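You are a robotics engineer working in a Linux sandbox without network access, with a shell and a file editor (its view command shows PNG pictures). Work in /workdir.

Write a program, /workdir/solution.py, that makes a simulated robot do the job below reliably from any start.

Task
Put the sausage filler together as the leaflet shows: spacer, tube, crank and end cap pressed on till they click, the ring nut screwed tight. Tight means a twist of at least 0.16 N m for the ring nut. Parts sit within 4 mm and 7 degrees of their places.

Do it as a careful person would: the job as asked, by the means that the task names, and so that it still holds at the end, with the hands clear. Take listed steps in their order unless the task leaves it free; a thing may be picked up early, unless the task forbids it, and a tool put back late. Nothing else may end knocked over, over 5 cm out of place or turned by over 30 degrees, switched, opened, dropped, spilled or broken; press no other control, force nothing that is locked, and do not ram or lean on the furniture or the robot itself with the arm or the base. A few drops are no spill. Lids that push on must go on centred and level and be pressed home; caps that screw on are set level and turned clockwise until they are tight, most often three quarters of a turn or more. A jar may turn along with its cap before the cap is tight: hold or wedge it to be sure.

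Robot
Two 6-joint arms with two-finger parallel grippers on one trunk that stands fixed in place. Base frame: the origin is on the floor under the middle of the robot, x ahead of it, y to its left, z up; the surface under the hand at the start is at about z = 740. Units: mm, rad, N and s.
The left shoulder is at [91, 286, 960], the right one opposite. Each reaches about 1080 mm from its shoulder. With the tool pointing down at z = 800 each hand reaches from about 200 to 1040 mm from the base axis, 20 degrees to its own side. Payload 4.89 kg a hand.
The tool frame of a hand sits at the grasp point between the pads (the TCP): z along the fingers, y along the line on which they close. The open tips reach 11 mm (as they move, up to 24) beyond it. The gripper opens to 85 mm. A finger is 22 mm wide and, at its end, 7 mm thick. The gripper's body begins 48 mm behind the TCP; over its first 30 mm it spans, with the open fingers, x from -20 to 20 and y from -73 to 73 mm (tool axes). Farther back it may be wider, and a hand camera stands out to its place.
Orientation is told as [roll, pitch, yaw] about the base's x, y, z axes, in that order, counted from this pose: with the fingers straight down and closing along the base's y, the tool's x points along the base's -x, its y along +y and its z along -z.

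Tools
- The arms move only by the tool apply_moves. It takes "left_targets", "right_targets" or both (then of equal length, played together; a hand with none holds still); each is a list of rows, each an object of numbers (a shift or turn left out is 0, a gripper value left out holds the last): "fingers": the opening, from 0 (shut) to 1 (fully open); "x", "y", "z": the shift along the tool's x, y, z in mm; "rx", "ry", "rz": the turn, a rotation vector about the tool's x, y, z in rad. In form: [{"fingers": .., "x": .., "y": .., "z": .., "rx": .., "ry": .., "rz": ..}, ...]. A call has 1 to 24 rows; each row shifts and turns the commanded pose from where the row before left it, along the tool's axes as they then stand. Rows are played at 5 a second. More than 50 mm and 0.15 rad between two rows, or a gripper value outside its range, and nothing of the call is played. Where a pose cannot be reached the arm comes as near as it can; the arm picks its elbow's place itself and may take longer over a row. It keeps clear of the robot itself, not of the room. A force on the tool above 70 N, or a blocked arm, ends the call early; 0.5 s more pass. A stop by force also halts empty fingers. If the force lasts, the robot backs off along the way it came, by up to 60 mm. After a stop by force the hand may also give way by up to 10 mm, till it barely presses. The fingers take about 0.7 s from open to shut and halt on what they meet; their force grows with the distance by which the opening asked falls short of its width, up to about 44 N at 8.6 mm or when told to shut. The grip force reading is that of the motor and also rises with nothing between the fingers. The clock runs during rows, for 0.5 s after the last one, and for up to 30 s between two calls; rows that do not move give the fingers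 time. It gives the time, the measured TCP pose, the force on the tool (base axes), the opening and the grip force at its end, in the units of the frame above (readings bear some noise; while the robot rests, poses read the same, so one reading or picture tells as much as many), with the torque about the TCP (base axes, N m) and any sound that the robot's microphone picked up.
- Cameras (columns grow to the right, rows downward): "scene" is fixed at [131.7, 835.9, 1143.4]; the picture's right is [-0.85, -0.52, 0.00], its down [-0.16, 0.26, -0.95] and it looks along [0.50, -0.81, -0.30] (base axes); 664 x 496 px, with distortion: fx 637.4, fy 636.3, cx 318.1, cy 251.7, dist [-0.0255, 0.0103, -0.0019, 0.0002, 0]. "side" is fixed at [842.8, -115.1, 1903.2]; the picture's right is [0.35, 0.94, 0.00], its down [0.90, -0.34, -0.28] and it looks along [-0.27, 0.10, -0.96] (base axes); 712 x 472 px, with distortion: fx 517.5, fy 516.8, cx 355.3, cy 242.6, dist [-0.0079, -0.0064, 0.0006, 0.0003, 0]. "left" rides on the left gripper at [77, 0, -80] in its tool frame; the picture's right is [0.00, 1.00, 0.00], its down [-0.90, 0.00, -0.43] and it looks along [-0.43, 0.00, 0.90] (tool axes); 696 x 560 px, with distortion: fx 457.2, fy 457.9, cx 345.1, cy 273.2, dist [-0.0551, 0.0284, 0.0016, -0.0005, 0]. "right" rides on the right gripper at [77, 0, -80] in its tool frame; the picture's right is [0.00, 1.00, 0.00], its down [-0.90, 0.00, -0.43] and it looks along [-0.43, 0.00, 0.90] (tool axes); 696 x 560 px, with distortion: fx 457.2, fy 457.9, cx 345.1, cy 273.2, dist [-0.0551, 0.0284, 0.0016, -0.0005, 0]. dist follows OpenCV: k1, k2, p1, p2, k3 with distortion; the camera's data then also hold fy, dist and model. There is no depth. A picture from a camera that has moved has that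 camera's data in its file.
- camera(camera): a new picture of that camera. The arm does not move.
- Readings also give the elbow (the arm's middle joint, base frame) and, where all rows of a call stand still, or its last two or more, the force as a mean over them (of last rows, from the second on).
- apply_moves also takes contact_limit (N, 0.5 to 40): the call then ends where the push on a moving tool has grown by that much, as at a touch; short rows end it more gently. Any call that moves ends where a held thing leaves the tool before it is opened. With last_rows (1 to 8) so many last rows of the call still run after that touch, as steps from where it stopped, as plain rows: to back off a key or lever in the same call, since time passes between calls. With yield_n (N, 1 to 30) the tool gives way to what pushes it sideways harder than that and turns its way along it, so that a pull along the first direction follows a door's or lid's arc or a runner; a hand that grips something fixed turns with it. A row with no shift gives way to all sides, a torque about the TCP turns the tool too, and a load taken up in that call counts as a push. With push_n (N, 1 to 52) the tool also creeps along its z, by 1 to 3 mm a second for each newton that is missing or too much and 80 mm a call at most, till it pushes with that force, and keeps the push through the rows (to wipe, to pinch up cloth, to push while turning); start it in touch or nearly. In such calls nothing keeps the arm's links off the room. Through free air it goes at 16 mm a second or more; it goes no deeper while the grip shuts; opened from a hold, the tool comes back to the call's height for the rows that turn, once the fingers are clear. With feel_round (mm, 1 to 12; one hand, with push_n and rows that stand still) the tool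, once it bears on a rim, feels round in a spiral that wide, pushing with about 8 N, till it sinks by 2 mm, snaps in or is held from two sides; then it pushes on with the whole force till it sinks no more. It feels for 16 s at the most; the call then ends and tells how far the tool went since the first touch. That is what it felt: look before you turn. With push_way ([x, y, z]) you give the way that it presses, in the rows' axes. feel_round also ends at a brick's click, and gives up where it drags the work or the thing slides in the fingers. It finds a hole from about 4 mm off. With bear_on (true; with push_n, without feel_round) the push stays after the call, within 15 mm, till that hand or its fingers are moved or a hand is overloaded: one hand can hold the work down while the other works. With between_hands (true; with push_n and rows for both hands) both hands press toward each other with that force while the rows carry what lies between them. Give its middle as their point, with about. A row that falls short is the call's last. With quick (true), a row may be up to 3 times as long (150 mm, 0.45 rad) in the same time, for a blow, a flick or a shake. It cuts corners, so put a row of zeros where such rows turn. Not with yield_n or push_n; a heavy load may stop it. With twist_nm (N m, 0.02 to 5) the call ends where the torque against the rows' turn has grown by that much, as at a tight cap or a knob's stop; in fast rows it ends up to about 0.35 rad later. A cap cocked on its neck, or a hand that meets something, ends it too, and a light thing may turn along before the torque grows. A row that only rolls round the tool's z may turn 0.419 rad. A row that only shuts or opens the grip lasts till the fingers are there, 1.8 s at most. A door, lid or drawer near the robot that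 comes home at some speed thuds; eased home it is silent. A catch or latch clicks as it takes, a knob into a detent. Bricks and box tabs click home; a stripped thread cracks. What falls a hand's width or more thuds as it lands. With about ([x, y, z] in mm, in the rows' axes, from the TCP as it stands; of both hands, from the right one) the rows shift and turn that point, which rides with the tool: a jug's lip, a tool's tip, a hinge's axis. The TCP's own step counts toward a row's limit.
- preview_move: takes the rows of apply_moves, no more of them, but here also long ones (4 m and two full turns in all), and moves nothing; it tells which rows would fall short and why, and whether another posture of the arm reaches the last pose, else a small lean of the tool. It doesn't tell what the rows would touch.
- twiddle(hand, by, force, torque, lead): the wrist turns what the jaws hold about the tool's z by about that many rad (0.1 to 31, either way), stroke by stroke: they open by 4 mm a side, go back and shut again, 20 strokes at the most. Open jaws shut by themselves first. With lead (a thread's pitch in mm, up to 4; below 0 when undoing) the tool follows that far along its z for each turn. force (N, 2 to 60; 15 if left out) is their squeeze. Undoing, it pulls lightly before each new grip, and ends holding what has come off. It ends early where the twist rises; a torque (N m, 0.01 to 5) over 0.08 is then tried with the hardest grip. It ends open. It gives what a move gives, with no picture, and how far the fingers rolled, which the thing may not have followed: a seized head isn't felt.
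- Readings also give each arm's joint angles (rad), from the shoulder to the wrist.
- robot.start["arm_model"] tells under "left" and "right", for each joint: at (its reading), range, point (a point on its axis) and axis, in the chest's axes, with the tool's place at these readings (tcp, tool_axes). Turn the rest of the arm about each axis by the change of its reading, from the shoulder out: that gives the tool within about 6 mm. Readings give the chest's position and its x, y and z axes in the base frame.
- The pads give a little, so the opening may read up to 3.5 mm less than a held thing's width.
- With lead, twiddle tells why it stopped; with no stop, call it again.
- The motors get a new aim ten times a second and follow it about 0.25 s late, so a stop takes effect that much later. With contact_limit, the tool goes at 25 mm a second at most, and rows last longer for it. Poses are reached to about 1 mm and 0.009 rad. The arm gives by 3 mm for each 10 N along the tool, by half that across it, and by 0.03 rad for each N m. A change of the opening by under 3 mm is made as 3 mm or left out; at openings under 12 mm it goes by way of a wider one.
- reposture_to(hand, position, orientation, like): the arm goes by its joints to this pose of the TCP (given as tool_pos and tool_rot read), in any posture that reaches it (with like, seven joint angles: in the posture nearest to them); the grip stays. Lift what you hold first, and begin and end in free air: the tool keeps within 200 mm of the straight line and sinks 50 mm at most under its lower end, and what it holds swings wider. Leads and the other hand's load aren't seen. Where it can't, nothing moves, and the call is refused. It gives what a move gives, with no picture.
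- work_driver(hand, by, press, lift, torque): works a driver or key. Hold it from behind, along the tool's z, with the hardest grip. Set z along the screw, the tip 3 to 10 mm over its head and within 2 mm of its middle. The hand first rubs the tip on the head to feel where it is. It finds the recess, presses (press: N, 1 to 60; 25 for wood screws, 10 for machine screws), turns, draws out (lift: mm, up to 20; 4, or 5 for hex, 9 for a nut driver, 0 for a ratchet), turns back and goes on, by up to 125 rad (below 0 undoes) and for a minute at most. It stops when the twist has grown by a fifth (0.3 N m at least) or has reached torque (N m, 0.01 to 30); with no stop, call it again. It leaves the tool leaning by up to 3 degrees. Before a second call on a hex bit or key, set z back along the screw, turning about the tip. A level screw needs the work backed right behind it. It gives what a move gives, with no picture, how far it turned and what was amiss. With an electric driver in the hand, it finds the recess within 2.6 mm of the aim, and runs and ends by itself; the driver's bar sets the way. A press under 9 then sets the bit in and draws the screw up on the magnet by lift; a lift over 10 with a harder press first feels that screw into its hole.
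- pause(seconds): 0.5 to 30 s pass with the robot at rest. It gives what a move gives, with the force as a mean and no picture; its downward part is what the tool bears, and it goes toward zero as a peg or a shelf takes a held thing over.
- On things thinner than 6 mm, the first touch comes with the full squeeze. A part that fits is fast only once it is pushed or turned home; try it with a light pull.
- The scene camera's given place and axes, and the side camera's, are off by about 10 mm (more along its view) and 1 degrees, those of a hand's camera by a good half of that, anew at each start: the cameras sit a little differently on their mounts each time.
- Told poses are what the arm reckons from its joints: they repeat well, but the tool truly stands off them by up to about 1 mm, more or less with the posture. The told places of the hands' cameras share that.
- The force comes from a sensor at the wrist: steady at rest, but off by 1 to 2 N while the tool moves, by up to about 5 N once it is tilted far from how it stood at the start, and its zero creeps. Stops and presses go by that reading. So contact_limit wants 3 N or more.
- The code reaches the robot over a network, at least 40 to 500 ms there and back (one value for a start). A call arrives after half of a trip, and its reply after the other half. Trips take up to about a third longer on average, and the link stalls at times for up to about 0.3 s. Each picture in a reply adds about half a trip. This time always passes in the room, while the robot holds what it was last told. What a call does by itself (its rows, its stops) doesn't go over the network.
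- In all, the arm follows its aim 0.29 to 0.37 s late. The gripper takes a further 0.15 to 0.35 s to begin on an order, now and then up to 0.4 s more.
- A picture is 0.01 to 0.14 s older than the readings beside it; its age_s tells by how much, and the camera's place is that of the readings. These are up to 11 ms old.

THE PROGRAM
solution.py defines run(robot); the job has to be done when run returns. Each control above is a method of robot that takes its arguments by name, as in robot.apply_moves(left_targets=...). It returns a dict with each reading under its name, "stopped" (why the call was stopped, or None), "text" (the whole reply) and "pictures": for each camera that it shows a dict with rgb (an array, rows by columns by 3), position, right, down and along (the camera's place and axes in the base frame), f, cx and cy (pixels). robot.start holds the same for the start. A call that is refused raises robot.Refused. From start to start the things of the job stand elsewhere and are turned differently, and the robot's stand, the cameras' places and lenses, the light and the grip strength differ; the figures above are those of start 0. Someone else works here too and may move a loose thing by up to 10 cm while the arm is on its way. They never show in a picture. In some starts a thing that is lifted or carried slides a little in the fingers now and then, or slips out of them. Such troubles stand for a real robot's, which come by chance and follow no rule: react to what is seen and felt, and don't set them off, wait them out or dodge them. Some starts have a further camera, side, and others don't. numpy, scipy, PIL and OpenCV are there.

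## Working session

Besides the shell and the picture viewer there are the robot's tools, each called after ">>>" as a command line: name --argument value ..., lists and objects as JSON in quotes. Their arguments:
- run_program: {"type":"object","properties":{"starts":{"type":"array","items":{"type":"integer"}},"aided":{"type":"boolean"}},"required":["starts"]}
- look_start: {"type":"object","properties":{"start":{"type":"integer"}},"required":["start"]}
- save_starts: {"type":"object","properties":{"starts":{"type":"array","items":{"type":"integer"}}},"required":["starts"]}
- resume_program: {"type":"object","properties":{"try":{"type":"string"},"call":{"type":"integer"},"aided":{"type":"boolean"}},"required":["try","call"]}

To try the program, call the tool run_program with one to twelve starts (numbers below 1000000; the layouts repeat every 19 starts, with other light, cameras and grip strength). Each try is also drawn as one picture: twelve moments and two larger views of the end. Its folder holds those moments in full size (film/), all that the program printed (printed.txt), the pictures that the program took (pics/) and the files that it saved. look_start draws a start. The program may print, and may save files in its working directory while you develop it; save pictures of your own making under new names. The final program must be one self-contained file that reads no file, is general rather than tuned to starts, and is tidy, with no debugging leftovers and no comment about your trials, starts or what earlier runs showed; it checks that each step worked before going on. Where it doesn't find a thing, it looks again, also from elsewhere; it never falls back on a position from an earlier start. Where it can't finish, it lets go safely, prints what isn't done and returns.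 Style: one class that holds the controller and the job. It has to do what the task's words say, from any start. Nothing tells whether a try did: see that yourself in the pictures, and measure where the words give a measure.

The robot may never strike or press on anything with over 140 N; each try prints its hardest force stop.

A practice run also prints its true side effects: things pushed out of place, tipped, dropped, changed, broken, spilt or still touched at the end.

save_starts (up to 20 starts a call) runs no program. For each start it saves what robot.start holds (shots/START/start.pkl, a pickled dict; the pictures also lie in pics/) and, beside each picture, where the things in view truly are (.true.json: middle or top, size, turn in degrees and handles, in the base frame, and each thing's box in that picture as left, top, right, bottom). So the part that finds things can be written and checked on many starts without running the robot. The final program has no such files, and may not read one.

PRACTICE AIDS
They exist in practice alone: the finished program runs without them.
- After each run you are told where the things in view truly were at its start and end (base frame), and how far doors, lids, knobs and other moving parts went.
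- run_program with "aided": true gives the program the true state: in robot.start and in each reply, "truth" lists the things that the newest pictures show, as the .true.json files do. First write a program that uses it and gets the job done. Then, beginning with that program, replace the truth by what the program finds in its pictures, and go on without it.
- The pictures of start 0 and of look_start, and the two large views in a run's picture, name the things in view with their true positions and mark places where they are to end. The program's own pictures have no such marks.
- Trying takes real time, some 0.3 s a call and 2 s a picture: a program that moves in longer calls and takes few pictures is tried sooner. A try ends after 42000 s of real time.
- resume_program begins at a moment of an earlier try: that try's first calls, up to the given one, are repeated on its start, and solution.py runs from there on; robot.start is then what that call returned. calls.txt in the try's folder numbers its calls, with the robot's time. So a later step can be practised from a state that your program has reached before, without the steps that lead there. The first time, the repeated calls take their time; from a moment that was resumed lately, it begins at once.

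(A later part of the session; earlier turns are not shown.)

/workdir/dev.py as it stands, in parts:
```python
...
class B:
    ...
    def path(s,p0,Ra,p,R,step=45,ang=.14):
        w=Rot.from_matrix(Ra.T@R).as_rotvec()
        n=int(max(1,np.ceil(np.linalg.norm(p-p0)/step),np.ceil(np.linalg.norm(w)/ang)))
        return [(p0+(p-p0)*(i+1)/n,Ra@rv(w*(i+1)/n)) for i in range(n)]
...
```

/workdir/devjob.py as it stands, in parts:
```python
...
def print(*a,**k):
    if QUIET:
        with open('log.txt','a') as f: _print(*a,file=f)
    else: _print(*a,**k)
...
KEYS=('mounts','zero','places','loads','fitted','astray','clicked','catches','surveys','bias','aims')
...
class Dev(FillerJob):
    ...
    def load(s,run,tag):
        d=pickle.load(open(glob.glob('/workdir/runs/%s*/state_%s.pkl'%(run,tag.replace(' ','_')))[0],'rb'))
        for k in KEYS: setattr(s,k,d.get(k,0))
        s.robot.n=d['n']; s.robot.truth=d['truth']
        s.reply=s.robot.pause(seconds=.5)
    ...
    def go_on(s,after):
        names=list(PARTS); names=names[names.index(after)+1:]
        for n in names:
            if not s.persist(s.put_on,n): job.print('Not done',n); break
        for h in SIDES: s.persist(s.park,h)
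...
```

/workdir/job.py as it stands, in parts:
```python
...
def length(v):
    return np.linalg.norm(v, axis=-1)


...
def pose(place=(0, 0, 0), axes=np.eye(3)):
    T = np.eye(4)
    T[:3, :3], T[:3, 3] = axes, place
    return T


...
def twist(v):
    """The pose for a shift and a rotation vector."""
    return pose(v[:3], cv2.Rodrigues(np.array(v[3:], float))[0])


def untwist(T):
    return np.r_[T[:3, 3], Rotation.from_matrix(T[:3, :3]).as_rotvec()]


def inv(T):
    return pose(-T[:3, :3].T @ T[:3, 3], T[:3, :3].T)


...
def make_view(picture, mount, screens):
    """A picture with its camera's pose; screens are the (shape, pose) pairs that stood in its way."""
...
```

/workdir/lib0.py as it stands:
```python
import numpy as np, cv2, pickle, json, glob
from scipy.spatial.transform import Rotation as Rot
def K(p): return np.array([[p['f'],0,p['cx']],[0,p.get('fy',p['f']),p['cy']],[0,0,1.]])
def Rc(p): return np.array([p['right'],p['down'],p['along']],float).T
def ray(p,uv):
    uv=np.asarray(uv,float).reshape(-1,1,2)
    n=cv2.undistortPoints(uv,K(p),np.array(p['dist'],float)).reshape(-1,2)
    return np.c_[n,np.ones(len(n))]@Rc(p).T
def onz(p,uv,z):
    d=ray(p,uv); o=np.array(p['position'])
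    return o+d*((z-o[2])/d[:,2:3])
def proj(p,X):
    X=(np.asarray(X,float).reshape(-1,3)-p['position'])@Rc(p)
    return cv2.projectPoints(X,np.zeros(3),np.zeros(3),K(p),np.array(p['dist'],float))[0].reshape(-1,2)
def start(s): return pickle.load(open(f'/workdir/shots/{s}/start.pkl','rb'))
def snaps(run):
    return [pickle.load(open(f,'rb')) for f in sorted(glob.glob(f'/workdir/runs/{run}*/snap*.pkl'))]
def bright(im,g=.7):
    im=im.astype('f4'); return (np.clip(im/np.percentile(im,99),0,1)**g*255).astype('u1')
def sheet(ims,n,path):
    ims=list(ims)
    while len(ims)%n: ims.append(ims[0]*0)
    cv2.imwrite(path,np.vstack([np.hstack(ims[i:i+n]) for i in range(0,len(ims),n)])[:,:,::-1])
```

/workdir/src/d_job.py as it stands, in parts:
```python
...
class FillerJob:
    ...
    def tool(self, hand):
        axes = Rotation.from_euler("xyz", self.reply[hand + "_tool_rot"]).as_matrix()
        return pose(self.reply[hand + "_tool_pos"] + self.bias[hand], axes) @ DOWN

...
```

```bash
cd /workdir && cat devjob.py | head -120; cat devtools.py | head -60
```

```text
"""Dev harness round job.py: logging, truth, debug overlays, state for resume."""
import sys, os, pickle, time, glob
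sys.path.insert(0,'/workdir')
import job
from job import *
from lib0 import bright
import builtins
_print=builtins.print
QUIET=os.path.basename(os.getcwd())!='workdir'
def print(*a,**k):
    if QUIET:
        with open('log.txt','a') as f: _print(*a,file=f)
    else: _print(*a,**k)
np.set_printoptions(precision=2,suppress=True,linewidth=170)
NAMES={'filler stand':'stand','filler barrel':'barrel','feed auger':'auger','feed hopper':'hopper','meat pusher':'pusher','star spacer':'spacer','sausage tube':'tube','hand crank':'crank'}
class Wrap:
    def __init__(s,r):
        s.r=r; s.start=r.start; s.Refused=r.Refused; s.n=0; s.truth={}; s.note(r.start); s.loud=False; s.npic=0
    def note(s,r):
        for t in r.get('truth') or []: s.truth[NAMES.get(t['name'],t['name'])]=t
    def __getattr__(s,k):
        def f(**a):
            r=getattr(s.r,k)(**a); s.n+=1; s.note(r)
            if k=='camera': s.npic+=1
            extra={q:v for q,v in r.items() if not q.startswith(('left','right','chest')) and q not in('t','text','pictures','truth','stopped','taken') and not q.startswith(('stopped','stops so','a touch'))}
            odd=[l for l in r['text'].split('\n') if not l.startswith(('left','right','chest','t:','stopped in row','stops so','heard','a touch'))]
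            if odd and k!='camera': extra['TEXT']=odd
            if k!='camera' and (s.loud or r['stopped'] or extra or 'last_rows' in a):
                for h in SIDES:
                    if h+'_targets' in a or a.get('hand')==h:
                        print('  #%d t%.1f'%(s.n,r['t']),h[0],len(a.get(h+'_targets',())),{q:v for q,v in a.items() if 'targets' not in q and q!='push_way'} or '',r[h+'_tool_pos'],'F',r.get(h+'_mean force',r[h+'_wrist_force']),'T',r[h+'_torque'],'w',r[h+'_gripper_width'],(r['stopped'] or '').split('; the commanded')[0].replace('the force on the tool changed by as much as was asked','CONTACT'),extra or '')
            return r
        return f
def overlay(v,items,size=420,pad=14):
    uv=[project(v,moved(T,edges(s,T,v,scr,1.5)[0])) for s,T,scr in items]; a=np.vstack(uv)
    if not len(a): return cv2.resize(bright(v.image)[::-1,::-1],(size,size))
    c=(a.max(0)+a.min(0))/2; r=(a.max(0)-a.min(0)).max()/2+pad
    k=size/2/r; A=np.array([[-k,0,size/2+k*c[0]],[0,-k,size/2+k*c[1]]])
    im=cv2.warpAffine(bright(v.image),A,(size,size),flags=cv2.INTER_CUBIC)
    for p in uv[0]@A[:,:2].T+A[:,2]: cv2.circle(im,tuple(np.round(p*16).astype(int)),10,(0,255,255),-1,cv2.LINE_AA,4)
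    return im
_fit=job.fit; NF=[0]
def name_of(thing): return next((n for n,p in THINGS.items() if p is thing),'filler')
def logged_fit(thing,guess,views,pivot,spread,screens=(),**k):
    t0=time.time(); f=_fit(thing,guess,views,pivot,spread,screens,**k); T,share=f.pose,f.share; n=name_of(thing)
    d=untwist(inv(pivot)@T@inv(guess)@pivot); NF[0]+=1
    print('  fit%03d'%NF[0],n,'share %.2f'%share,'d',d[:3],np.degrees(d[3:]),'mid',moved(T,thing.middle),'swell %.3f'%(np.linalg.norm(f.swollen[:3,0])-1),'%.1fs'%(time.time()-t0))
    if os.path.basename(os.getcwd())!='workdir':
        im=overlay(views[-1],[(thing,T,screens)])
        if len(views)>1: im[-150:,:150]=overlay(views[0],[(thing,T,screens)],150)
        cv2.putText(im,'%d %s %.2f'%(NF[0],n,share),(4,16),0,.55,(255,255,0),2)
        cv2.imwrite('fit%03d.jpg'%NF[0],im[:,:,::-1])
    return f
job.fit=logged_fit
def true_pose(n,t):
    c=np.array(t['centre'],float); yaw=t['yaw']
    if n=='barrel': return shift(c[0],c[1],t['foot_top_z'][1]-69.5)@turn(EZ,yaw)
    if n=='auger': return shift(*c)@turn(EZ,yaw-90)@LYING@shift(z=-64)
    if n=='lock pin': return shift(*c)@turn(EZ,yaw+90)@LYING@shift(z=-33)
    T=shift(c[0],c[1],t['foot_top_z'][0])@turn(EZ,yaw)
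    return T@shift(-36) if n=='crank' else T
KEYS=('mounts','zero','places','loads','fitted','astray','clicked','catches','surveys','bias','aims')
LOGGED=('survey','find','calibrate','take','release','set_down','find_tumbled','lay_anew','fetch','offer','slide','touch','shove','squeeze','press_crank','press_cap','hold_auger','screw','regrip','confirm','set_stand','put_on','park')
class Dev(FillerJob):
    def __init__(s,robot):
        w=Wrap(robot)
        if not {'left','right'}<=set(w.start.get('pictures') or {}):
            w.start={**pickle.load(open('/workdir/shots/0/start.pkl','rb')),**{k:v for k,v in w.start.items() if k!='pictures'}}
        super().__init__(w); s.stop_after=None; s.spots=[]
    def save(s,tag):
        d={k:getattr(s,k) for k in KEYS}; d['n']=s.robot.n; d['truth']=s.robot.truth; d['reply']={k:v for k,v in s.reply.items() if k!='pictures'}
        pickle.dump(d,open('state_%s.pkl'%tag.replace(' ','_'),'wb')); print('== saved',tag,'call',s.robot.n,'t',s.reply['t'])
    def load(s,run,tag):
        d=pickle.load(open(glob.glob('/workdir/runs/%s*/state_%s.pkl'%(run,tag.replace(' ','_')))[0],'rb'))
        for k in KEYS: setattr(s,k,d.get(k,0))
        s.robot.n=d['n']; s.robot.truth=d['truth']
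        s.reply=s.robot.pause(seconds=.5)
    def look(s,hand):
        v=super().look(hand); v.rec=dict(n=s.robot.n,hand=hand,tools={h:s.tool(h) for h in SIDES},widths={h:s.width(h) for h in SIDES},mount=s.mounts[hand]); return v
    def spot(s,name,views,corners,rests):
        t0=time.time(); loud=len(rests)<4
        if not loud: job.fit=_fit
        try: r=super().spot(name,views,corners,rests)
        finally: job.fit=logged_fit
        if not loud:
            s.spots.append(dict(name=name,recs=[v.rec for v in views],corners=corners,places=dict(s.places),fitted=list(s.fitted),truth=s.robot.truth.get(name),best=r[0].pose))
            pickle.dump(s.spots,open('spots.pkl','wb'))
            print('  spot%d'%(len(s.spots)-1),name,' '.join('%.2f(%.0f,%.0f,%.0f t%.0f)'%(f.share,*moved(f.pose,THINGS[name].middle),angle(f.pose[:3,2],EZ)) for f in r[:5]),'%.0fs'%(time.time()-t0))
        return r
    def tell(s,*names):
        for n in names:
            t=s.robot.truth.get(n)
            if t: print('  truth',n,t['centre'],'yaw',t['yaw'],'tilt',t['tilt'],t['foot_top_z'])
    def persist(s,step,*a):
        tag=a[0] if a and step.__name__=='put_on' else step.__name__
        ok=super().persist(step,*a)
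        if tag!='park': s.save(tag)
        if tag==s.stop_after: raise Done
        return ok
    def go_on(s,after):
        names=list(PARTS); names=names[names.index(after)+1:]
        for n in names:
            if not s.persist(s.put_on,n): job.print('Not done',n); break
        for h in SIDES: s.persist(s.park,h)
class Done(Exception): pass
def _logged(name):
    f=getattr(FillerJob,name)
    def g(s,*a,**k):
        if name!='park': print('#%d t%.0f'%(s.robot.n,s.reply['t']),name.upper(),*[x for x in a if isinstance(x,(str,int,float))])
        r=f(s,*a,**k)
        if name=='find' and a[0] in s.places: print('  found',a[0],moved(s.places[a[0]],THINGS[a[0]].middle),'z',s.places[a[0]][:3,2]); s.tell(a[0])
        if name=='take': print('  width',s.width(a[0]))
        if name in('slide','shove'): print('  gap %.1f'%s.gap(a[0]))
        if name in('touch','hold_auger'): print('  went %.1f'%r)
        return r
    g.__name__=name
    return g
for _n in LOGGED: setattr(Dev,_n,_logged(_n))
def both(*a):
    _print(*a)
from devjob import *
import json
def picture(run,n):
    f=glob.glob('/workdir/runs/%s*/pics/%03d_*.png'%(run,n))[0]
    p=json.load(open(f[:-4]+'.json')); p['rgb']=cv2.imread(f)[:,:,::-1]; p['hand']=f.split('_')[-1][:-4]; return p
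def state(run,tag): return pickle.load(open(glob.glob('/workdir/runs/%s*/state_%s.pkl'%(run,tag))[0],'rb'))
def show(ims,n=3,path='/workdir/tmp/a.png'):
    ims=list(ims)
    while len(ims)%n: ims.append(ims[0]*0)
    cv2.imwrite(path,np.vstack([np.hstack(ims[i:i+n]) for i in range(0,len(ims),n)])[:,:,::-1])
@functools.cache
def numbering(run):
    d=glob.glob('/workdir/runs/%s*'%run)[0]
    ns=sorted(n for n in (int(os.path.basename(f).split('_')[0]) for f in glob.glob(d+'/pics/*.png')) if n)
    return dict(zip([int(l.split()[0]) for l in open(d+'/calls.txt') if 'camera' in l],ns))
def picture_at(run,call): return picture(run,numbering(run)[call])
```

```bash
cd /workdir && for d in runs/05[389]_* runs/060_*; do [ -f $d/log.txt ] && echo "$d $(grep -A3 'HOLD_AUGER .* 3$' $d/log.txt | head -4 | tr '\n' ' ' | sed -e 's/HOLD_AUGER//' -e "s/{'contact_limit': 5}//" | cut -c1-200)"; done; grep -l "other arm" runs/*/log.txt
```

```text
runs/053_start63 #362 t774  75.28303357425703 3   went 7.2   #370 t794.8 r 23  [733.0, -104.9, 856.4] F [3.3, -3.2, -0.6] T [0.19, 0.15, 0.4] w 17.2 stopped in row 22 (right hand): CONTACT    #372 t800.9 r 12 {'contac
runs/053_start64 #381 t899  73.26651599258601 3   went 7.1   #389 t921.2 r 23  [737.4, -122.0, 856.7] F [-0.9, 2.1, 0.5] T [-0.21, -0.05, -0.07] w 17.2 stopped in row 21 (right hand): CONTACT    #391 t927.4 r 12 {'con
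runs/053_start66 
runs/053_start75 #359 t754  73.22712402490512 3   went 6.8   #367 t774.5 r 23  [682.4, -165.3, 856.3] F [-2.5, 0.3, 1.6] T [-0.23, -0.09, -0.31] w 17.3 stopped in row 22 (right hand): CONTACT    #369 t780.6 r 12 {'con
runs/053_start76 #377 t916  72.43852702147838 3   went 7.2   #385 t939.7 r 23  [657.3, -88.4, 855.8] F [2.0, 1.9, 3.7] T [-0.56, 0.21, 0.41] w 17.2 stopped in row 22 (right hand): CONTACT    #387 t946.4 r 12 {'contact
runs/053_start82 #494 t1006  72.38473547008986 3   #497 t1012.2 l 12 {'contact_limit': 6} [735.4, -93.4, 892.4] F [-0.5, 0.1, 1.9] T [0.08, -0.01, 0.01] w 0.0 stopped in row 12 (left hand): CONTACT    went 6.1   #502 
runs/058_start66 #376 t780  74.89540149060035 3   #379 t785.6 l 12 {'contact_limit': 6} [660.8, -88.6, 890.6] F [0.3, 0.7, 1.1] T [-0.03, 0.06, 0.02] w 0.0 stopped in row 12 (left hand): CONTACT    went 5.1   #384 t80
runs/058_start77 #366 t751  74.54245108288069 3   #369 t757.0 l 12 {'contact_limit': 6} [661.7, -73.1, 890.5] F [0.4, 0.5, 1.9] T [-0.03, 0.08, 0.02] w 0.0 stopped in row 12 (left hand): CONTACT    went 5.9   #374 t77
runs/058_start78 #369 t794  73.7310819183945 3   #372 t801.0 l 12 {'contact_limit': 6} [660.4, -80.5, 890.3] F [-0.6, -0.1, 1.9] T [0.06, -0.09, 0.0] w 0.0 stopped in row 12 (left hand): CONTACT    went 5.9   #377 t81
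runs/058_start79 #380 t788  75.04664646320654 3   went 6.3   #388 t808.5 r 23  [693.9, -101.3, 857.4] F [0.5, -0.6, 3.6] T [-0.48, 0.01, 0.09] w 17.2 stopped in row 21 (right hand): CONTACT    #390 t814.4 r 12 {'conta
runs/058_start80 #369 t792  73.71132166896425 3   #372 t798.3 l 12 {'contact_limit': 6} [662.8, -87.4, 892.6] F [-1.1, -0.3, 2.1] T [0.12, -0.18, -0.01] w 0.0 stopped in row 12 (left hand): CONTACT    went 6.0   #377 
runs/058_start81 #395 t838  74.48489930652798 3   #398 t844.8 l 12 {'contact_limit': 6} [661.6, -118.4, 890.5] F [-0.4, 1.4, 2.5] T [-0.22, 0.01, -0.01] w 0.0 stopped in row 12 (left hand): CONTACT    went 5.6   #403 
runs/058_start84 #348 t875  73.79259661317339 3   #351 t882.3 l 12 {'contact_limit': 6} [661.1, -118.5, 891.1] F [-0.2, 0.0, 3.3] T [0.04, 0.01, 0.02] w 0.0 stopped in row 12 (left hand): CONTACT    went 5.8   #356 t8
runs/058_start86 
runs/059_start84 #377 t947  73.82312570130775 3   went 6.4   #385 t971.0 r 23  [660.4, -132.9, 856.4] F [1.2, -2.9, 0.7] T [0.04, 0.16, 0.21] w 17.2 stopped in row 21 (right hand): CONTACT    #387 t977.9 r 12 {'contac
runs/059_start86 #412 t1031  73.26237558781251 3   #415 t1038.3 l 12 {'contact_limit': 6} [662.2, -34.6, 890.6] F [-0.4, -0.4, 2.1] T [0.09, -0.02, 0.03] w 0.0 stopped in row 12 (left hand): CONTACT    went 5.8   #420
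runs/059_start87 #408 t896  73.4641042819396 3   went 7.1   #416 t917.2 r 23  [659.0, -59.3, 856.0] F [0.1, -1.1, 2.6] T [-0.34, -0.01, 0.13] w 16.7 stopped in row 21 (right hand): CONTACT    #418 t923.4 r 12 {'contac
runs/059_start88 #368 t904  72.93552160045893 3   #371 t911.0 l 12 {'contact_limit': 6} [661.5, -88.5, 891.6] F [-0.2, 0.0, 1.5] T [0.03, 0.07, 0.01] w 0.0 stopped in row 12 (left hand): CONTACT    went 5.9   #376 t92
runs/059_start89 #382 t837  73.33547050712045 3   #385 t843.5 l 12 {'contact_limit': 6} [659.3, -89.4, 891.1] F [0.1, -0.3, 2.5] T [0.09, -0.03, 0.02] w 0.0 stopped in row 12 (left hand): CONTACT    went 5.1   #390 t8
runs/059_start90 #353 t822  75.29978570761531 3   went 6.1   #361 t844.4 r 23  [662.6, -101.0, 855.5] F [0.0, 1.9, -0.3] T [-0.04, 0.07, 0.05] w 17.1 stopped in row 20 (right hand): CONTACT    #363 t850.8 r 12 {'conta
runs/059_start91 #378 t800  74.7974415964315 3   went 6.6   #386 t820.6 r 23  [659.2, -97.0, 856.8] F [-1.6, -1.7, -0.4] T [0.08, -0.27, 0.04] w 17.1 stopped in row 21 (right hand): CONTACT    #388 t826.7 r 12 {'conta
runs/059_start92 #393 t1021  74.4438382179027 3   #396 t1027.9 l 12 {'contact_limit': 6} [660.3, -99.9, 890.9] F [0.3, 0.1, 2.7] T [-0.02, 0.0, 0.0] w 0.0 stopped in row 12 (left hand): CONTACT    went 5.7   #401 t104
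runs/060_start100 #400 t832  73.09757597574637 3   went 6.8   #408 t852.9 r 23  [660.1, -130.7, 855.7] F [-1.6, 4.4, 1.4] T [-0.37, -0.14, -0.14] w 17.2 stopped in row 21 (right hand): CONTACT    #410 t859.9 r 12 {'con
runs/060_start93 #407 t838  74.39721307857033 3   went 5.7   #415 t858.8 r 23  [730.4, -103.0, 856.8] F [-0.7, -0.4, 1.3] T [-0.16, -0.07, 0.04] w 17.1 stopped in row 22 (right hand): CONTACT    #417 t864.7 r 12 {'con
runs/060_start94 #371 t844  74.3708403844741 3   went 6.7   #379 t866.4 r 23  [678.9, -165.5, 855.4] F [4.5, 1.8, -2.4] T [0.18, 0.05, 0.65] w 17.2 stopped in row 21 (right hand): CONTACT    #381 t872.8 r 12 {'contact
runs/060_start95 #390 t834  74.99142815222457 3   went 6.2   #398 t855.6 r 23  [661.6, -102.5, 856.1] F [-0.6, -0.1, -0.6] T [0.12, 0.01, 0.01] w 17.2 stopped in row 21 (right hand): CONTACT    #400 t861.9 r 12 {'cont
runs/060_start96 #376 t780  73.39066803593691 3   went 7.5   #384 t801.1 r 23  [659.7, -88.7, 856.1] F [-3.7, -1.7, 0.5] T [-0.03, -0.21, -0.37] w 17.2 stopped in row 22 (right hand): CONTACT    #386 t807.1 r 12 {'con
runs/060_start97 #373 t821  74.3182642090689 3   #376 t827.9 l 12 {'contact_limit': 6} [660.0, -79.7, 891.1] F [0.1, 0.4, 1.7] T [0.0, 0.01, -0.01] w 0.0 stopped in row 12 (left hand): CONTACT    went 5.8   #381 t842.
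runs/060_start98 #414 t896  73.67731200884627 3   went 7.7   #422 t917.0 r 23  [687.6, -102.9, 855.7] F [-0.3, -4.0, 0.4] T [0.06, -0.09, -0.03] w 17.2 stopped in row 21 (right hand): CONTACT    #424 t923.2 r 12 {'con
runs/060_start99 #383 t773  71.61720453479117 3   went 6.2   #391 t791.0 r 23  [655.8, -124.2, 862.7] F [2.2, 0.0, -0.2] T [0.03, 0.0, -0.04] w 17.2 stopped in row 8 (right hand): CONTACT (hand on the other arm)    #3
runs/041_start46/log.txt
runs/060_start99/log.txt
```

```bash
cd /workdir && ls runs/060_start99/film && sed -n 383,392p runs/060_start99/calls.txt | cut -c1-220
```

```text
00_0s.png
01_42s.png
02_100s.png
03_150s.png
04_213s.png
05_297s.png
06_471s.png
07_653s.png
08_854s.png
09_1001s.png
10_1173s.png
11_1347s.png
383 773.1 s apply_moves
384 774.6 s apply_moves
385 776.1 s apply_moves
386 779.2 s apply_moves
387 780.5 s apply_moves
388 785.5 s apply_moves
389 786.8 s apply_moves
390 789.0 s apply_moves
391 791.0 s apply_moves
392 793.8 s apply_moves
```

View /workdir/runs/060_start99/film.png

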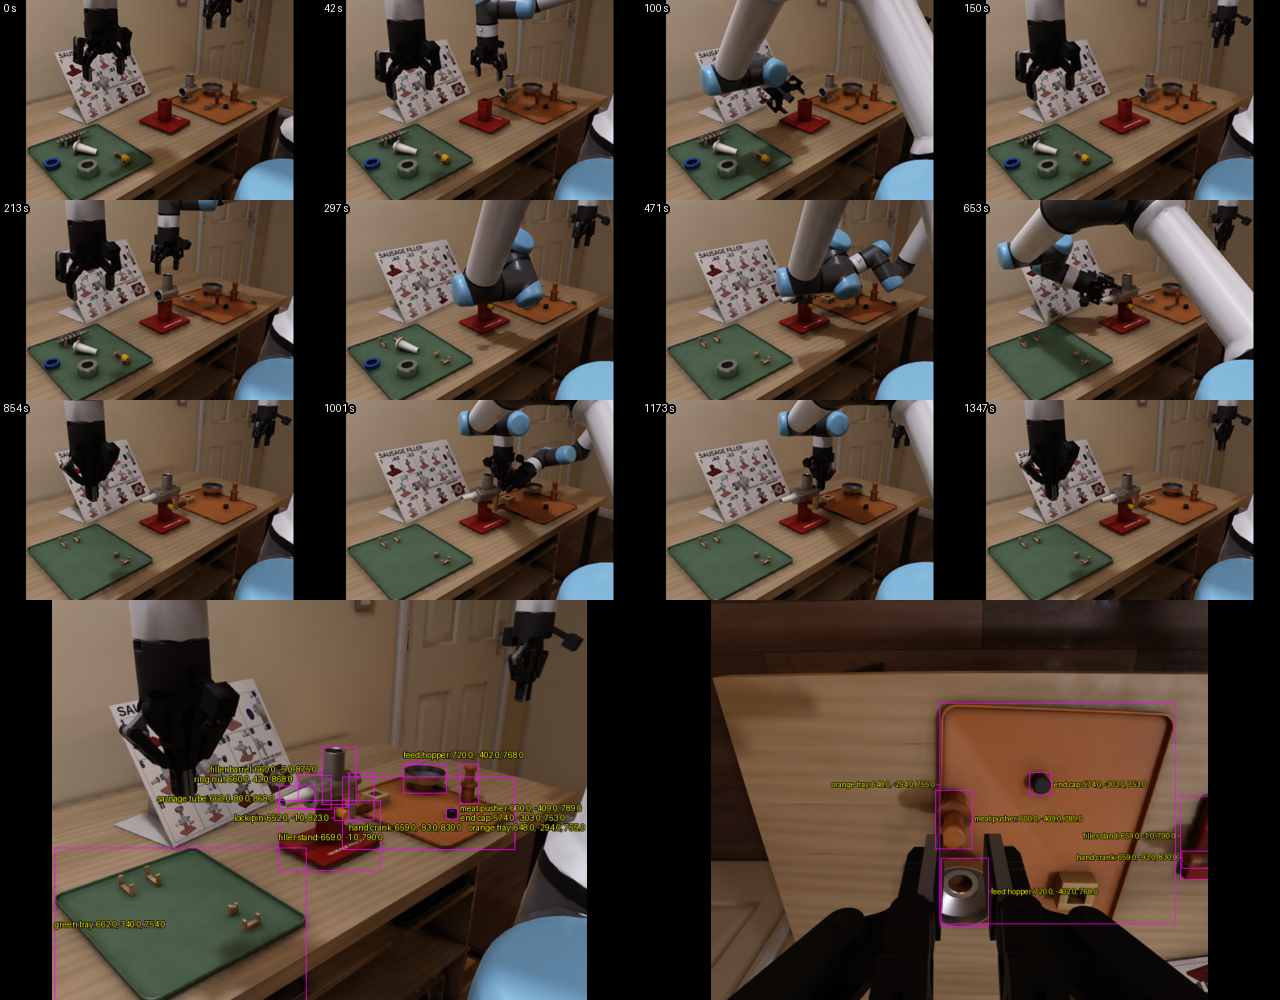

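```bash
cd /workdir && cat > solution.py <<'EOF'
import sys; sys.path.insert(0,'/workdir')
from devjob import *
import devjob
class D(Dev):
    def play(s,steps,opening=None,**o):
        want={h:functools.reduce(lambda T,st:T@twist(st),steps[h],s.aims[h]) for h in steps}
        r=super().play(steps,opening,**o)
        if s.robot.loud and 'right' in steps:
            m=untwist(inv(want['right'])@s.tool('right'))
            print('     want',want['right'][:3,3],'miss',m[:3],np.degrees(m[3:]),'q',np.round(s.reply['right_joint angles'],2),'elbow',s.reply['right_elbow'])
        return r
    def hold_auger(s,*a):
        r=super().hold_auger(*a); s.robot.loud=True; return r
    def press_held(s,way):
        for c in ('scene','right','left'): s.robot.camera(camera=c)
        print(s.reply['text'])
        pickle.dump({k:getattr(s,k) for k in KEYS},open('x.pkl','wb'))
        raise Done
def run(robot):
    j=D(robot); j.load('060_start99','thrust collar')
    try: j.go_on('thrust collar')
    except Done: pass
EOF
```

```text
(no output)
```

>>> resume_program --try "060_start99" --call 351 --aided true

```text
start 99: the program ran to its end; ended at 791 s after 42 calls; force stops 0; side effects: sf auger is still touched; sf crank is still touched; picture: runs/061_start99/film.png
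truly, at the start (base frame, mm): filler stand middle [661.0, -1.0, 790.0], turned 6.0 degrees; filler barrel middle [741.0, -242.0, 807.0], turned -91.0 degrees; lock pin middle [569.0, 281.0, 763.0], turned -90.0 degrees; feed auger middle [767.0, 330.0, 767.0], turned 0.0 degrees; thrust collar middle [517.0, -453.0, 745.0], turned -147.0 degrees; feed hopper middle [720.0, -402.0, 768.0], turned 16.0 degrees; meat pusher middle [600.0, -409.0, 789.0], turned 115.0 degrees; star spacer middle [682.0, 448.0, 752.0], turned -84.0 degrees; sausage tube middle [676.0, 341.0, 761.0], turned -144.0 degrees; ring nut middle [582.0, 388.0, 759.0], turned -95.0 degrees; hand crank middle [625.0, -269.0, 774.0], turned -92.0 degrees; end cap middle [574.0, -303.0, 753.0], turned -38.0 degrees; green tray middle [662.0, 340.0, 754.0], turned -90.0 degrees; orange tray middle [649.0, -294.0, 755.0], turned -92.0 degrees
truly, at the end (base frame, mm): filler stand middle [659.0, 0.0, 790.0], turned -90.0 degrees; filler barrel middle [659.0, -8.0, 876.0], turned -89.0 degrees; lock pin middle [652.0, 0.0, 823.0], turned -92.0 degrees; feed auger middle [659.0, -22.0, 867.0], turned 5.0 degrees; thrust collar middle [659.0, -59.0, 863.0], turned -2.0 degrees; feed hopper middle [720.0, -402.0, 768.0], turned 16.0 degrees; meat pusher middle [600.0, -409.0, 789.0], turned 115.0 degrees; sausage tube middle [660.0, 77.0, 875.0], turned 179.0 degrees; ring nut middle [659.0, 40.0, 872.0], turned 38.0 degrees; hand crank middle [659.0, -91.0, 824.0], turned 93.0 degrees; end cap middle [574.0, -303.0, 753.0], turned -38.0 degrees; orange tray middle [648.0, -294.0, 755.0], turned -92.0 degrees; sausage filler leaflet middle [993.0, 42.0, 873.0], turned -79.0 degrees; pressure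 plate middle [627.0, -274.0, 557.0], turned 90.0 degrees; teal tray middle [722.0, -274.0, 539.0], turned 90.0 degrees; mould ring middle [620.0, 191.0, 553.0], turned 90.0 degrees
```

```bash
cd /workdir && awk '/PRESS_CRANK/{f=1} f' runs/061_start99/log.txt | cut -c1-220; ls runs/061_start99/pics | tail -4; ./py - <<'EOF'
import cv2,glob,numpy as np
fs=sorted(glob.glob('/workdir/runs/061_start99/pics/*.png'))[-3:]
from lib0 import bright
ims=[cv2.resize(cv2.imread(f),(660,520)) for f in fs]
ims=[np.clip((im/255.)**0.55*255,0,255).astype(np.uint8) for im in ims]
cv2.imwrite('/workdir/tmp/a.png',np.hstack(ims))
EOF
```

```text
#372 t748 PRESS_CRANK
  #380 t768.1 l 6 {'contact_limit': 5} [658.1, -88.3, 885.5] F [-0.5, 1.2, 1.1] T [0.04, -0.12, -0.01] w 5.7 stopped in row 6 (left hand): CONTACT 
#382 t771 HOLD_AUGER 71.31506820238565 3
  #385 t777.1 l 12 {'contact_limit': 6} [658.7, -89.1, 890.9] F [-1.0, 0.0, 2.7] T [0.08, -0.11, 0.02] w 0.0 stopped in row 12 (left hand): CONTACT 
  went 5.8
  #387 t783.4 r 16  [654.1, -179.9, 863.1] F [-0.3, -0.8, 0.2] T [0.02, -0.03, 0.01] w 38.0  
     want [ 658.46 -181.31  856.6 ] miss [ 0.4  -0.67  0.83] [ 0.04  0.3  -0.21] q [-0.21  0.63  0.    1.85  1.96  0.4   1.01] elbow [307.9, -464.9, 1302.0]
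  #388 t784.7 r 1  [654.6, -179.7, 862.9] F [-0.33, -0.99, 0.2] T [0.04, -0.03, -0.01] w 17.2  
     want [ 658.26 -181.03  856.63] miss [0.16 0.03 0.84] [ 0.07  0.15 -0.23] q [-0.21  0.64  0.    1.84  1.96  0.4   1.01] elbow [307.9, -464.9, 1302.0]
  #389 t786.8 r 7  [654.5, -130.5, 863.3] F [0.08, -0.99, -0.08] T [0.09, -0.03, 0.02] w 17.2  
     want [ 658.64 -131.31  856.75] miss [ 0.24 -0.45  0.25] [ 0.09  0.24 -0.29] q [-0.12  0.66  0.    1.86  2.2   0.36  1.22] elbow [320.0, -445.0, 1294.9]
  #390 t790.4 r 23 {'contact_limit': 5} [656.3, -112.7, 863.9] F [2.0, -0.4, 0.1] T [0.06, -0.01, -0.03] w 17.2 stopped in row 15 (right hand): CONTACT (hand on the other arm) 
     want [658.63 -97.21 856.9 ] miss [ -4.84   1.41 -15.23] [-0.05  0.29 -0.16] q [-0.09  0.68  0.    1.86  2.29  0.35  1.31] elbow [325.9, -438.0, 1290.9]
t: 790.4
left_tool_pos: [658.9, -89.9, 888.2]
left_tool_rot: [0.015, 0.005, -1.578]
left_wrist_force: [-8.7, 1.5, 47.2]
left_still pressing with: 50
left_torque: [0.51, -0.02, 0.04]
left_gripper_width: 0.0
left_finger_force: 38.9
left_joint angles: [0.538, 0.796, 0.0, 1.108, 1.915, 1.583, -1.04]
left_elbow: [317.1, 258.9, 1257.1]
right_tool_pos: [656.3, -112.7, 863.9]
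right_tool_rot: [0.012, 1.231, -1.562]
right_wrist_force: [2.0, -0.4, 0.1]
right_torque: [0.06, -0.01, -0.03]
right_gripper_width: 17.2
right_finger_force: 1.2
right_joint angles: [-0.093, 0.677, 0.0, 1.859, 2.292, 0.353, 1.307]
right_elbow: [325.9, -438.0, 1290.9]
right joints allow a turn about the tool's z of: [1.745, -4.363]
chest position: [-1.0, 0.3, 960.0]
chest axes: [[1.0, 0.0, 0.0011], [0.0, 1.0, -0.0002], [-0.0011, 0.0002, 1.0]]
stopped in row 15 (right hand): the force on the tool changed by as much as was asked (hand on the other arm); the commanded pose now lies on the row's line, as far along as the tool got
440_right.json
440_right.png
441_left.json
441_left.png
```

```bash
cd /workdir && ./py - <<'EOF'
from devtools import *
for d in sorted(glob.glob('/workdir/runs/0[456]*_start*')):
    f=glob.glob(d+'/state_take_stock.pkl')
    if f:
        s=pickle.load(open(f[0],'rb'))
        b=s['bias']
        if max(length(b['left']),length(b['right']))>1.5: print(os.path.basename(d),b['left'],b['right'],'mounts',untwist(s['mounts']['left'])[:3],untwist(s['mounts']['right'])[:3])
print('shots')
for f in sorted(glob.glob('/workdir/shots/*/start.pkl'),key=lambda f:int(f.split('/')[-2])):
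    s=pickle.load(open(f,'rb')); o=[]
    for h in SIDES:
        v=make_view(s['pictures'][h],SAME,[])
        T=pose(s[h+'_tool_pos'],Rotation.from_euler('xyz',s[h+'_tool_rot']).as_matrix())@DOWN
        C=inv(T)@v.told
        o+= [C[:3,3],np.degrees(untwist(inv(CAMERA)@C)[3:])]
    print(f.split('/')[-2],*o)
EOF
cat runs/060_start99/pics/000_right.json; ls runs/060_start99/pics | head -5
```

```text
044_start38 [ 0.15 -0.38 -0.36] [ 0.24  0.19 -1.87] mounts [-4.66  1.2  -1.43] [ -2.6    2.81 -16.73]
046_start47 [ 0.09 -0.36 -0.61] [-0.11 -0.31 -1.81] mounts [ -2.25   5.5  -12.2 ] [ -3.89  -3.79 -13.96]
058_start79 [ 0.08 -0.22 -0.52] [-1.54  0.61 -1.15] mounts [-2.19 -2.01 -5.08] [-0.02  7.97 -6.77]
060_start99 [ 0.53  0.77 -0.58] [ 3.69 -0.49 -6.41] mounts [5.76 1.49 0.98] [ -3.64  -0.07 -18.93]
shots
0 [ 76.5  -0.5 -79.4] [ 0.01 -0.02 -0.07] [ 77.7  -0.2 -79.2] [ 0.    0.03 -0.03]
1 [ 76.7    0.45 -79.1 ] [-0.07 -0.1   0.04] [ 76.5   -0.44 -79.4 ] [-0.11 -0.02  0.01]
2 [ 76.9   0.5 -79.4] [0.04 0.08 0.01] [ 76.5   -0.14 -79.5 ] [-0.01 -0.01  0.02]
3 [ 76.3   0.1 -79.5] [-0.11 -0.01  0.06] [ 77.66  -0.4  -79.14] [-0.13  0.    0.02]
4 [ 77.34  -0.3  -79.35] [ 0.09  0.01 -0.03] [ 77.    0.8 -79.1] [ 0.08  0.01 -0.02]
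5 [ 76.6  -0.7 -79.3] [-0.04 -0.01 -0.02] [ 77.6   -0.18 -79.4 ] [-0.   -0.03  0.04]
6 [ 76.9   0.3 -79.5] [ 0.07  0.08 -0.05] [ 76.5    0.35 -79.3 ] [ 0.03  0.06 -0.05]
7 [ 77.2  -0.1 -79.7] [-0.05  0.05  0.09] [ 76.92   0.6  -79.58] [-0.08  0.05  0.13]
8 [ 77.1    0.09 -79.2 ] [-0.04 -0.03  0.02] [ 76.2  -0.5 -79.3] [-0.02 -0.06  0.03]
9 [ 76.54  -0.26 -79.45] [-0.01  0.   -0.  ] [ 77.2  -0.5 -79.6] [-0.05 -0.03  0.  ]
10 [ 76.7   -0.35 -79.3 ] [-0.02 -0.02 -0.02] [ 77.76  -0.14 -79.23] [-0.02  0.04  0.03]
11 [ 76.84  -0.11 -79.45] [ 0.07  0.01 -0.04] [ 77.   -0.8 -79.5] [ 0.05 -0.01 -0.05]
12 [ 77.1   0.4 -79.5] [-0.06 -0.02  0.06] [ 76.4   0.4 -79.5] [-0.03 -0.   -0.01]
13 [ 76.78  -0.15 -79.02] [-0.03 -0.07  0.08] [ 77.5  -0.3 -79.5] [-0.03 -0.01  0.06]
14 [ 77.   -0.3 -79.7] [-0.02 -0.04 -0.03] [ 77.6  -0.1 -79.3] [ 0.    0.02 -0.  ]
15 [ 76.64   0.3  -79.45] [-0.04  0.02  0.04] [ 77.   -0.7 -79.4] [-0.09  0.01  0.07]
16 [ 77.1  -0.2 -79.5] [-0.07  0.08  0.03] [ 77.36  -0.1  -79.65] [-0.09  0.1   0.05]
17 [ 77.04  -0.5  -79.25] [ 0.02  0.   -0.03] [ 77.24   0.4  -79.25] [0.03 0.05 0.06]
18 [ 77.14  -0.85 -79.35] [0.   0.05 0.17] [ 77.9   0.6 -79.3] [-0.04  0.01  0.08]
{"position": [517.5, -198.7, 1182.4], "right": [-0.0003, 1.0, -0.0002], "down": [0.9024, 0.0004, 0.431], "along": [0.431, 0.0, -0.9024], "f": 457.2, "cx": 345.1, "cy": 273.2, "fy": 457.9, "dist": [-0.0551, 0.0284, 0.0016, -0.0005, 0], "model": "radial", "age_s": 0.05}000_left.json
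000_left.png
000_right.json
000_right.png
000_scene.json
```

>>> save_starts --starts '[1000,1001,1002,1003,1004,1005,1006,1007,1008,1009,1010,1011,1012,1013,1014,1015,1016,1017,1018,1019]'

```text
shots/1000: start.pkl, pics/000_scene.true.json, pics/000_right.true.json, pics/000_left.true.json, pics/000_side.true.json
shots/1001: start.pkl, pics/000_scene.true.json, pics/000_right.true.json, pics/000_left.true.json, pics/000_side.true.json
shots/1002: start.pkl, pics/000_scene.true.json, pics/000_right.true.json, pics/000_left.true.json, pics/000_side.true.json
shots/1003: start.pkl, pics/000_scene.true.json, pics/000_right.true.json, pics/000_left.true.json, pics/000_side.true.json
shots/1004: start.pkl, pics/000_scene.true.json, pics/000_right.true.json, pics/000_left.true.json, pics/000_side.true.json
shots/1005: start.pkl, pics/000_scene.true.json, pics/000_right.true.json, pics/000_left.true.json, pics/000_side.true.json
shots/1006: start.pkl, pics/000_scene.true.json, pics/000_right.true.json, pics/000_left.true.json, pics/000_side.true.json
shots/1007: start.pkl, pics/000_scene.true.json, pics/000_right.true.json, pics/000_left.true.json, pics/000_side.true.json
shots/1008: start.pkl, pics/000_scene.true.json, pics/000_right.true.json, pics/000_left.true.json, pics/000_side.true.json
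shots/1009: start.pkl, pics/000_scene.true.json, pics/000_right.true.json, pics/000_left.true.json, pics/000_side.true.json
shots/1010: start.pkl, pics/000_scene.true.json, pics/000_right.true.json, pics/000_left.true.json, pics/000_side.true.json
shots/1011: start.pkl, pics/000_scene.true.json, pics/000_right.true.json, pics/000_left.true.json, pics/000_side.true.json
shots/1012: start.pkl, pics/000_scene.true.json, pics/000_right.true.json, pics/000_left.true.json, pics/000_side.true.json
shots/1013: start.pkl, pics/000_scene.true.json, pics/000_right.true.json, pics/000_left.true.json, pics/000_side.true.json
shots/1014: start.pkl, pics/000_scene.true.json, pics/000_right.true.json, pics/000_left.true.json, pics/000_side.true.json
shots/1015: start.pkl, pics/000_scene.true.json, pics/000_right.true.json, pics/000_left.true.json, pics/000_side.true.json
shots/1016: start.pkl, pics/000_scene.true.json, pics/000_right.true.json, pics/000_left.true.json, pics/000_side.true.json
shots/1017: start.pkl, pics/000_scene.true.json, pics/000_right.true.json, pics/000_left.true.json, pics/000_side.true.json
shots/1018: start.pkl, pics/000_scene.true.json, pics/000_right.true.json, pics/000_left.true.json, pics/000_side.true.json
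shots/1019: start.pkl, pics/000_scene.true.json, pics/000_right.true.json, pics/000_left.true.json, pics/000_side.true.json
```

>>> save_starts --starts '[1020,1021,1022,1023,1024,1025,1026,1027,1028,1029,1030,1031,1032,1033,1034,1035,1036,1037,1038,1039]'

```text
shots/1020: start.pkl, pics/000_scene.true.json, pics/000_right.true.json, pics/000_left.true.json, pics/000_side.true.json
shots/1021: start.pkl, pics/000_scene.true.json, pics/000_right.true.json, pics/000_left.true.json, pics/000_side.true.json
shots/1022: start.pkl, pics/000_scene.true.json, pics/000_right.true.json, pics/000_left.true.json, pics/000_side.true.json
shots/1023: start.pkl, pics/000_scene.true.json, pics/000_right.true.json, pics/000_left.true.json, pics/000_side.true.json
shots/1024: start.pkl, pics/000_scene.true.json, pics/000_right.true.json, pics/000_left.true.json, pics/000_side.true.json
shots/1025: start.pkl, pics/000_scene.true.json, pics/000_right.true.json, pics/000_left.true.json, pics/000_side.true.json
shots/1026: start.pkl, pics/000_scene.true.json, pics/000_right.true.json, pics/000_left.true.json, pics/000_side.true.json
shots/1027: start.pkl, pics/000_scene.true.json, pics/000_right.true.json, pics/000_left.true.json, pics/000_side.true.json
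shots/1028: start.pkl, pics/000_scene.true.json, pics/000_right.true.json, pics/000_left.true.json, pics/000_side.true.json
shots/1029: start.pkl, pics/000_scene.true.json, pics/000_right.true.json, pics/000_left.true.json, pics/000_side.true.json
shots/1030: start.pkl, pics/000_scene.true.json, pics/000_right.true.json, pics/000_left.true.json, pics/000_side.true.json
shots/1031: start.pkl, pics/000_scene.true.json, pics/000_right.true.json, pics/000_left.true.json, pics/000_side.true.json
shots/1032: start.pkl, pics/000_scene.true.json, pics/000_right.true.json, pics/000_left.true.json, pics/000_side.true.json
shots/1033: start.pkl, pics/000_scene.true.json, pics/000_right.true.json, pics/000_left.true.json, pics/000_side.true.json
shots/1034: start.pkl, pics/000_scene.true.json, pics/000_right.true.json, pics/000_left.true.json, pics/000_side.true.json
shots/1035: start.pkl, pics/000_scene.true.json, pics/000_right.true.json, pics/000_left.true.json, pics/000_side.true.json
shots/1036: start.pkl, pics/000_scene.true.json, pics/000_right.true.json, pics/000_left.true.json, pics/000_side.true.json
shots/1037: start.pkl, pics/000_scene.true.json, pics/000_right.true.json, pics/000_left.true.json, pics/000_side.true.json
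shots/1038: start.pkl, pics/000_scene.true.json, pics/000_right.true.json, pics/000_left.true.json, pics/000_side.true.json
shots/1039: start.pkl, pics/000_scene.true.json, pics/000_right.true.json, pics/000_left.true.json, pics/000_side.true.json
```

>>> save_starts --starts '[1040,1041,1042,1043,1044,1045,1046,1047,1048,1049,1050,1051,1052,1053,1054,1055,1056,1057,1058,1059]'

```text
shots/1040: start.pkl, pics/000_scene.true.json, pics/000_right.true.json, pics/000_left.true.json, pics/000_side.true.json
shots/1041: start.pkl, pics/000_scene.true.json, pics/000_right.true.json, pics/000_left.true.json, pics/000_side.true.json
shots/1042: start.pkl, pics/000_scene.true.json, pics/000_right.true.json, pics/000_left.true.json, pics/000_side.true.json
shots/1043: start.pkl, pics/000_scene.true.json, pics/000_right.true.json, pics/000_left.true.json, pics/000_side.true.json
shots/1044: start.pkl, pics/000_scene.true.json, pics/000_right.true.json, pics/000_left.true.json, pics/000_side.true.json
shots/1045: start.pkl, pics/000_scene.true.json, pics/000_right.true.json, pics/000_left.true.json, pics/000_side.true.json
shots/1046: start.pkl, pics/000_scene.true.json, pics/000_right.true.json, pics/000_left.true.json, pics/000_side.true.json
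shots/1047: start.pkl, pics/000_scene.true.json, pics/000_right.true.json, pics/000_left.true.json, pics/000_side.true.json
shots/1048: start.pkl, pics/000_scene.true.json, pics/000_right.true.json, pics/000_left.true.json, pics/000_side.true.json
shots/1049: start.pkl, pics/000_scene.true.json, pics/000_right.true.json, pics/000_left.true.json, pics/000_side.true.json
shots/1050: start.pkl, pics/000_scene.true.json, pics/000_right.true.json, pics/000_left.true.json, pics/000_side.true.json
shots/1051: start.pkl, pics/000_scene.true.json, pics/000_right.true.json, pics/000_left.true.json, pics/000_side.true.json
shots/1052: start.pkl, pics/000_scene.true.json, pics/000_right.true.json, pics/000_left.true.json, pics/000_side.true.json
shots/1053: start.pkl, pics/000_scene.true.json, pics/000_right.true.json, pics/000_left.true.json, pics/000_side.true.json
shots/1054: start.pkl, pics/000_scene.true.json, pics/000_right.true.json, pics/000_left.true.json, pics/000_side.true.json
shots/1055: start.pkl, pics/000_scene.true.json, pics/000_right.true.json, pics/000_left.true.json, pics/000_side.true.json
shots/1056: start.pkl, pics/000_scene.true.json, pics/000_right.true.json, pics/000_left.true.json, pics/000_side.true.json
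shots/1057: start.pkl, pics/000_scene.true.json, pics/000_right.true.json, pics/000_left.true.json, pics/000_side.true.json
shots/1058: start.pkl, pics/000_scene.true.json, pics/000_right.true.json, pics/000_left.true.json, pics/000_side.true.json
shots/1059: start.pkl, pics/000_scene.true.json, pics/000_right.true.json, pics/000_left.true.json, pics/000_side.true.json
```

```bash
cd /workdir && ./py - <<'EOF'
from devtools import *
B=[];R=[];F=[];P=[];Z=[]
for f in sorted(glob.glob('/workdir/shots/*/start.pkl'),key=lambda f:int(f.split('/')[-2])):
    s=pickle.load(open(f,'rb')); n=f.split('/')[-2]
    for h in SIDES:
        v=make_view(s['pictures'][h],SAME,[])
        T=pose(s[h+'_tool_pos'],Rotation.from_euler('xyz',s[h+'_tool_rot']).as_matrix())@DOWN
        b=(v.told@inv(CAMERA))[:3,3]-T[:3,3]; r=np.degrees(untwist(inv(T)@v.told@inv(CAMERA))[3:])
        B.append(b);R.append(r);F.append([*v.f,*v.centre,*v.size,*v.dist[:2]]);P.append([*T[:3,3]*(1,SIDES[h],1),*s[h+'_tool_rot'],s[h+'_gripper_width']])
        if length(b)>1.2: print(n,h,b,r,'cam axes',b@v.told[:3,:3])
    t=json.load(open('/workdir/shots/%s/pics/000_scene.true.json'%n))
    t=t if isinstance(t,list) else t.get('things',t)
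    Z+=[x['centre'][2] for x in t if x['name']=='filler stand']
B=np.array(B);k=length(B)<1.2
print(len(B),'mean',B[k].mean(0),'sd',B[k].std(0),'min',B[k].min(0),'max',B[k].max(0),'rot max',np.abs(R).max(0))
print(np.min(F,0),np.max(F,0)); print(np.min(P,0),np.max(P,0)); print(set(Z))
EOF
```

```text
4 right [-0.12  0.84 -1.01] [-0.    0.08 -0.02] cam axes [ 0.84 -0.54  0.87]
8 right [ 0.82 -0.63 -0.68] [ 0.05 -0.02  0.05] cam axes [-0.63  0.45  0.97]
18 right [-0.85  0.57 -0.65] [-0.05 -0.04  0.07] cam axes [ 0.57 -1.05  0.22]
1000 left [ 1.31 -0.49 -2.99] [ 0.02 -0.12 -0.03] cam axes [-0.49 -0.11  3.26]
1003 right [ 0.22  0.73 -0.98] [ 0.01 -0.02 -0.03] cam axes [ 0.73 -0.22  0.98]
1007 right [ 0.9  -0.43 -0.7 ] [0.05 0.   0.09] cam axes [-0.43  0.51  1.02]
1008 right [ 3.99  0.86 -8.12] [-0.07 -0.06  0.02] cam axes [0.86 0.1  9.04]
1011 left [ 0.95 -0.04 -0.94] [-0.12  0.03 -0.02] cam axes [-0.05  0.45  1.26]
1016 left [ 0.77 -0.17 -1.03] [-0.07  0.02 -0.02] cam axes [-0.17  0.25  1.26]
1018 right [ 0.96  0.78 -1.94] [ 0.07  0.03 -0.09] cam axes [0.78 0.04 2.16]
1021 left [-0.77  0.31 -0.97] [-0.07  0.05 -0.13] cam axes [ 0.31 -1.11  0.54]
1021 right [ 0.14  0.7  -0.96] [ 0.    0.05 -0.08] cam axes [ 0.7  -0.29  0.93]
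1022 right [-0.96 -0.01 -0.86] [-0.06  0.05  0.02] cam axes [-0.01 -1.24  0.36]
1032 right [ 2.5   0.43 -4.31] [ 0.05 -0.14  0.07] cam axes [0.44 0.39 4.96]
1042 right [-2.68  0.53 -1.88] [ 0.05 -0.09  0.01] cam axes [ 0.53 -3.23  0.54]
1049 right [ 1.06 -0.11 -0.75] [ 0.04 -0.04 -0.03] cam axes [-0.11  0.63  1.13]
1050 right [ 0.39  1.04 -0.51] [-0.04 -0.02 -0.07] cam axes [1.04 0.13 0.63]
1056 right [ 0.07  1.11 -0.83] [-0.09 -0.05  0.01] cam axes [ 1.11 -0.29  0.78]
158 mean [ 0.01 -0.05 -0.61] sd [0.42 0.42 0.17] min [-0.73 -0.86 -1.09] max [ 0.97  0.86 -0.19] rot max [0.16 0.17 0.15]
[457.2  457.9  345.1  273.2  696.   560.    -0.06   0.03] [457.2  457.9  345.1  273.2  696.   560.    -0.06   0.03]
[ 466.    11.3 1022.    -0.    -0.    -0.    85. ] [ 693.5   505.2  1130.3     0.      0.      0.01   85.3 ]
{790.0}
```

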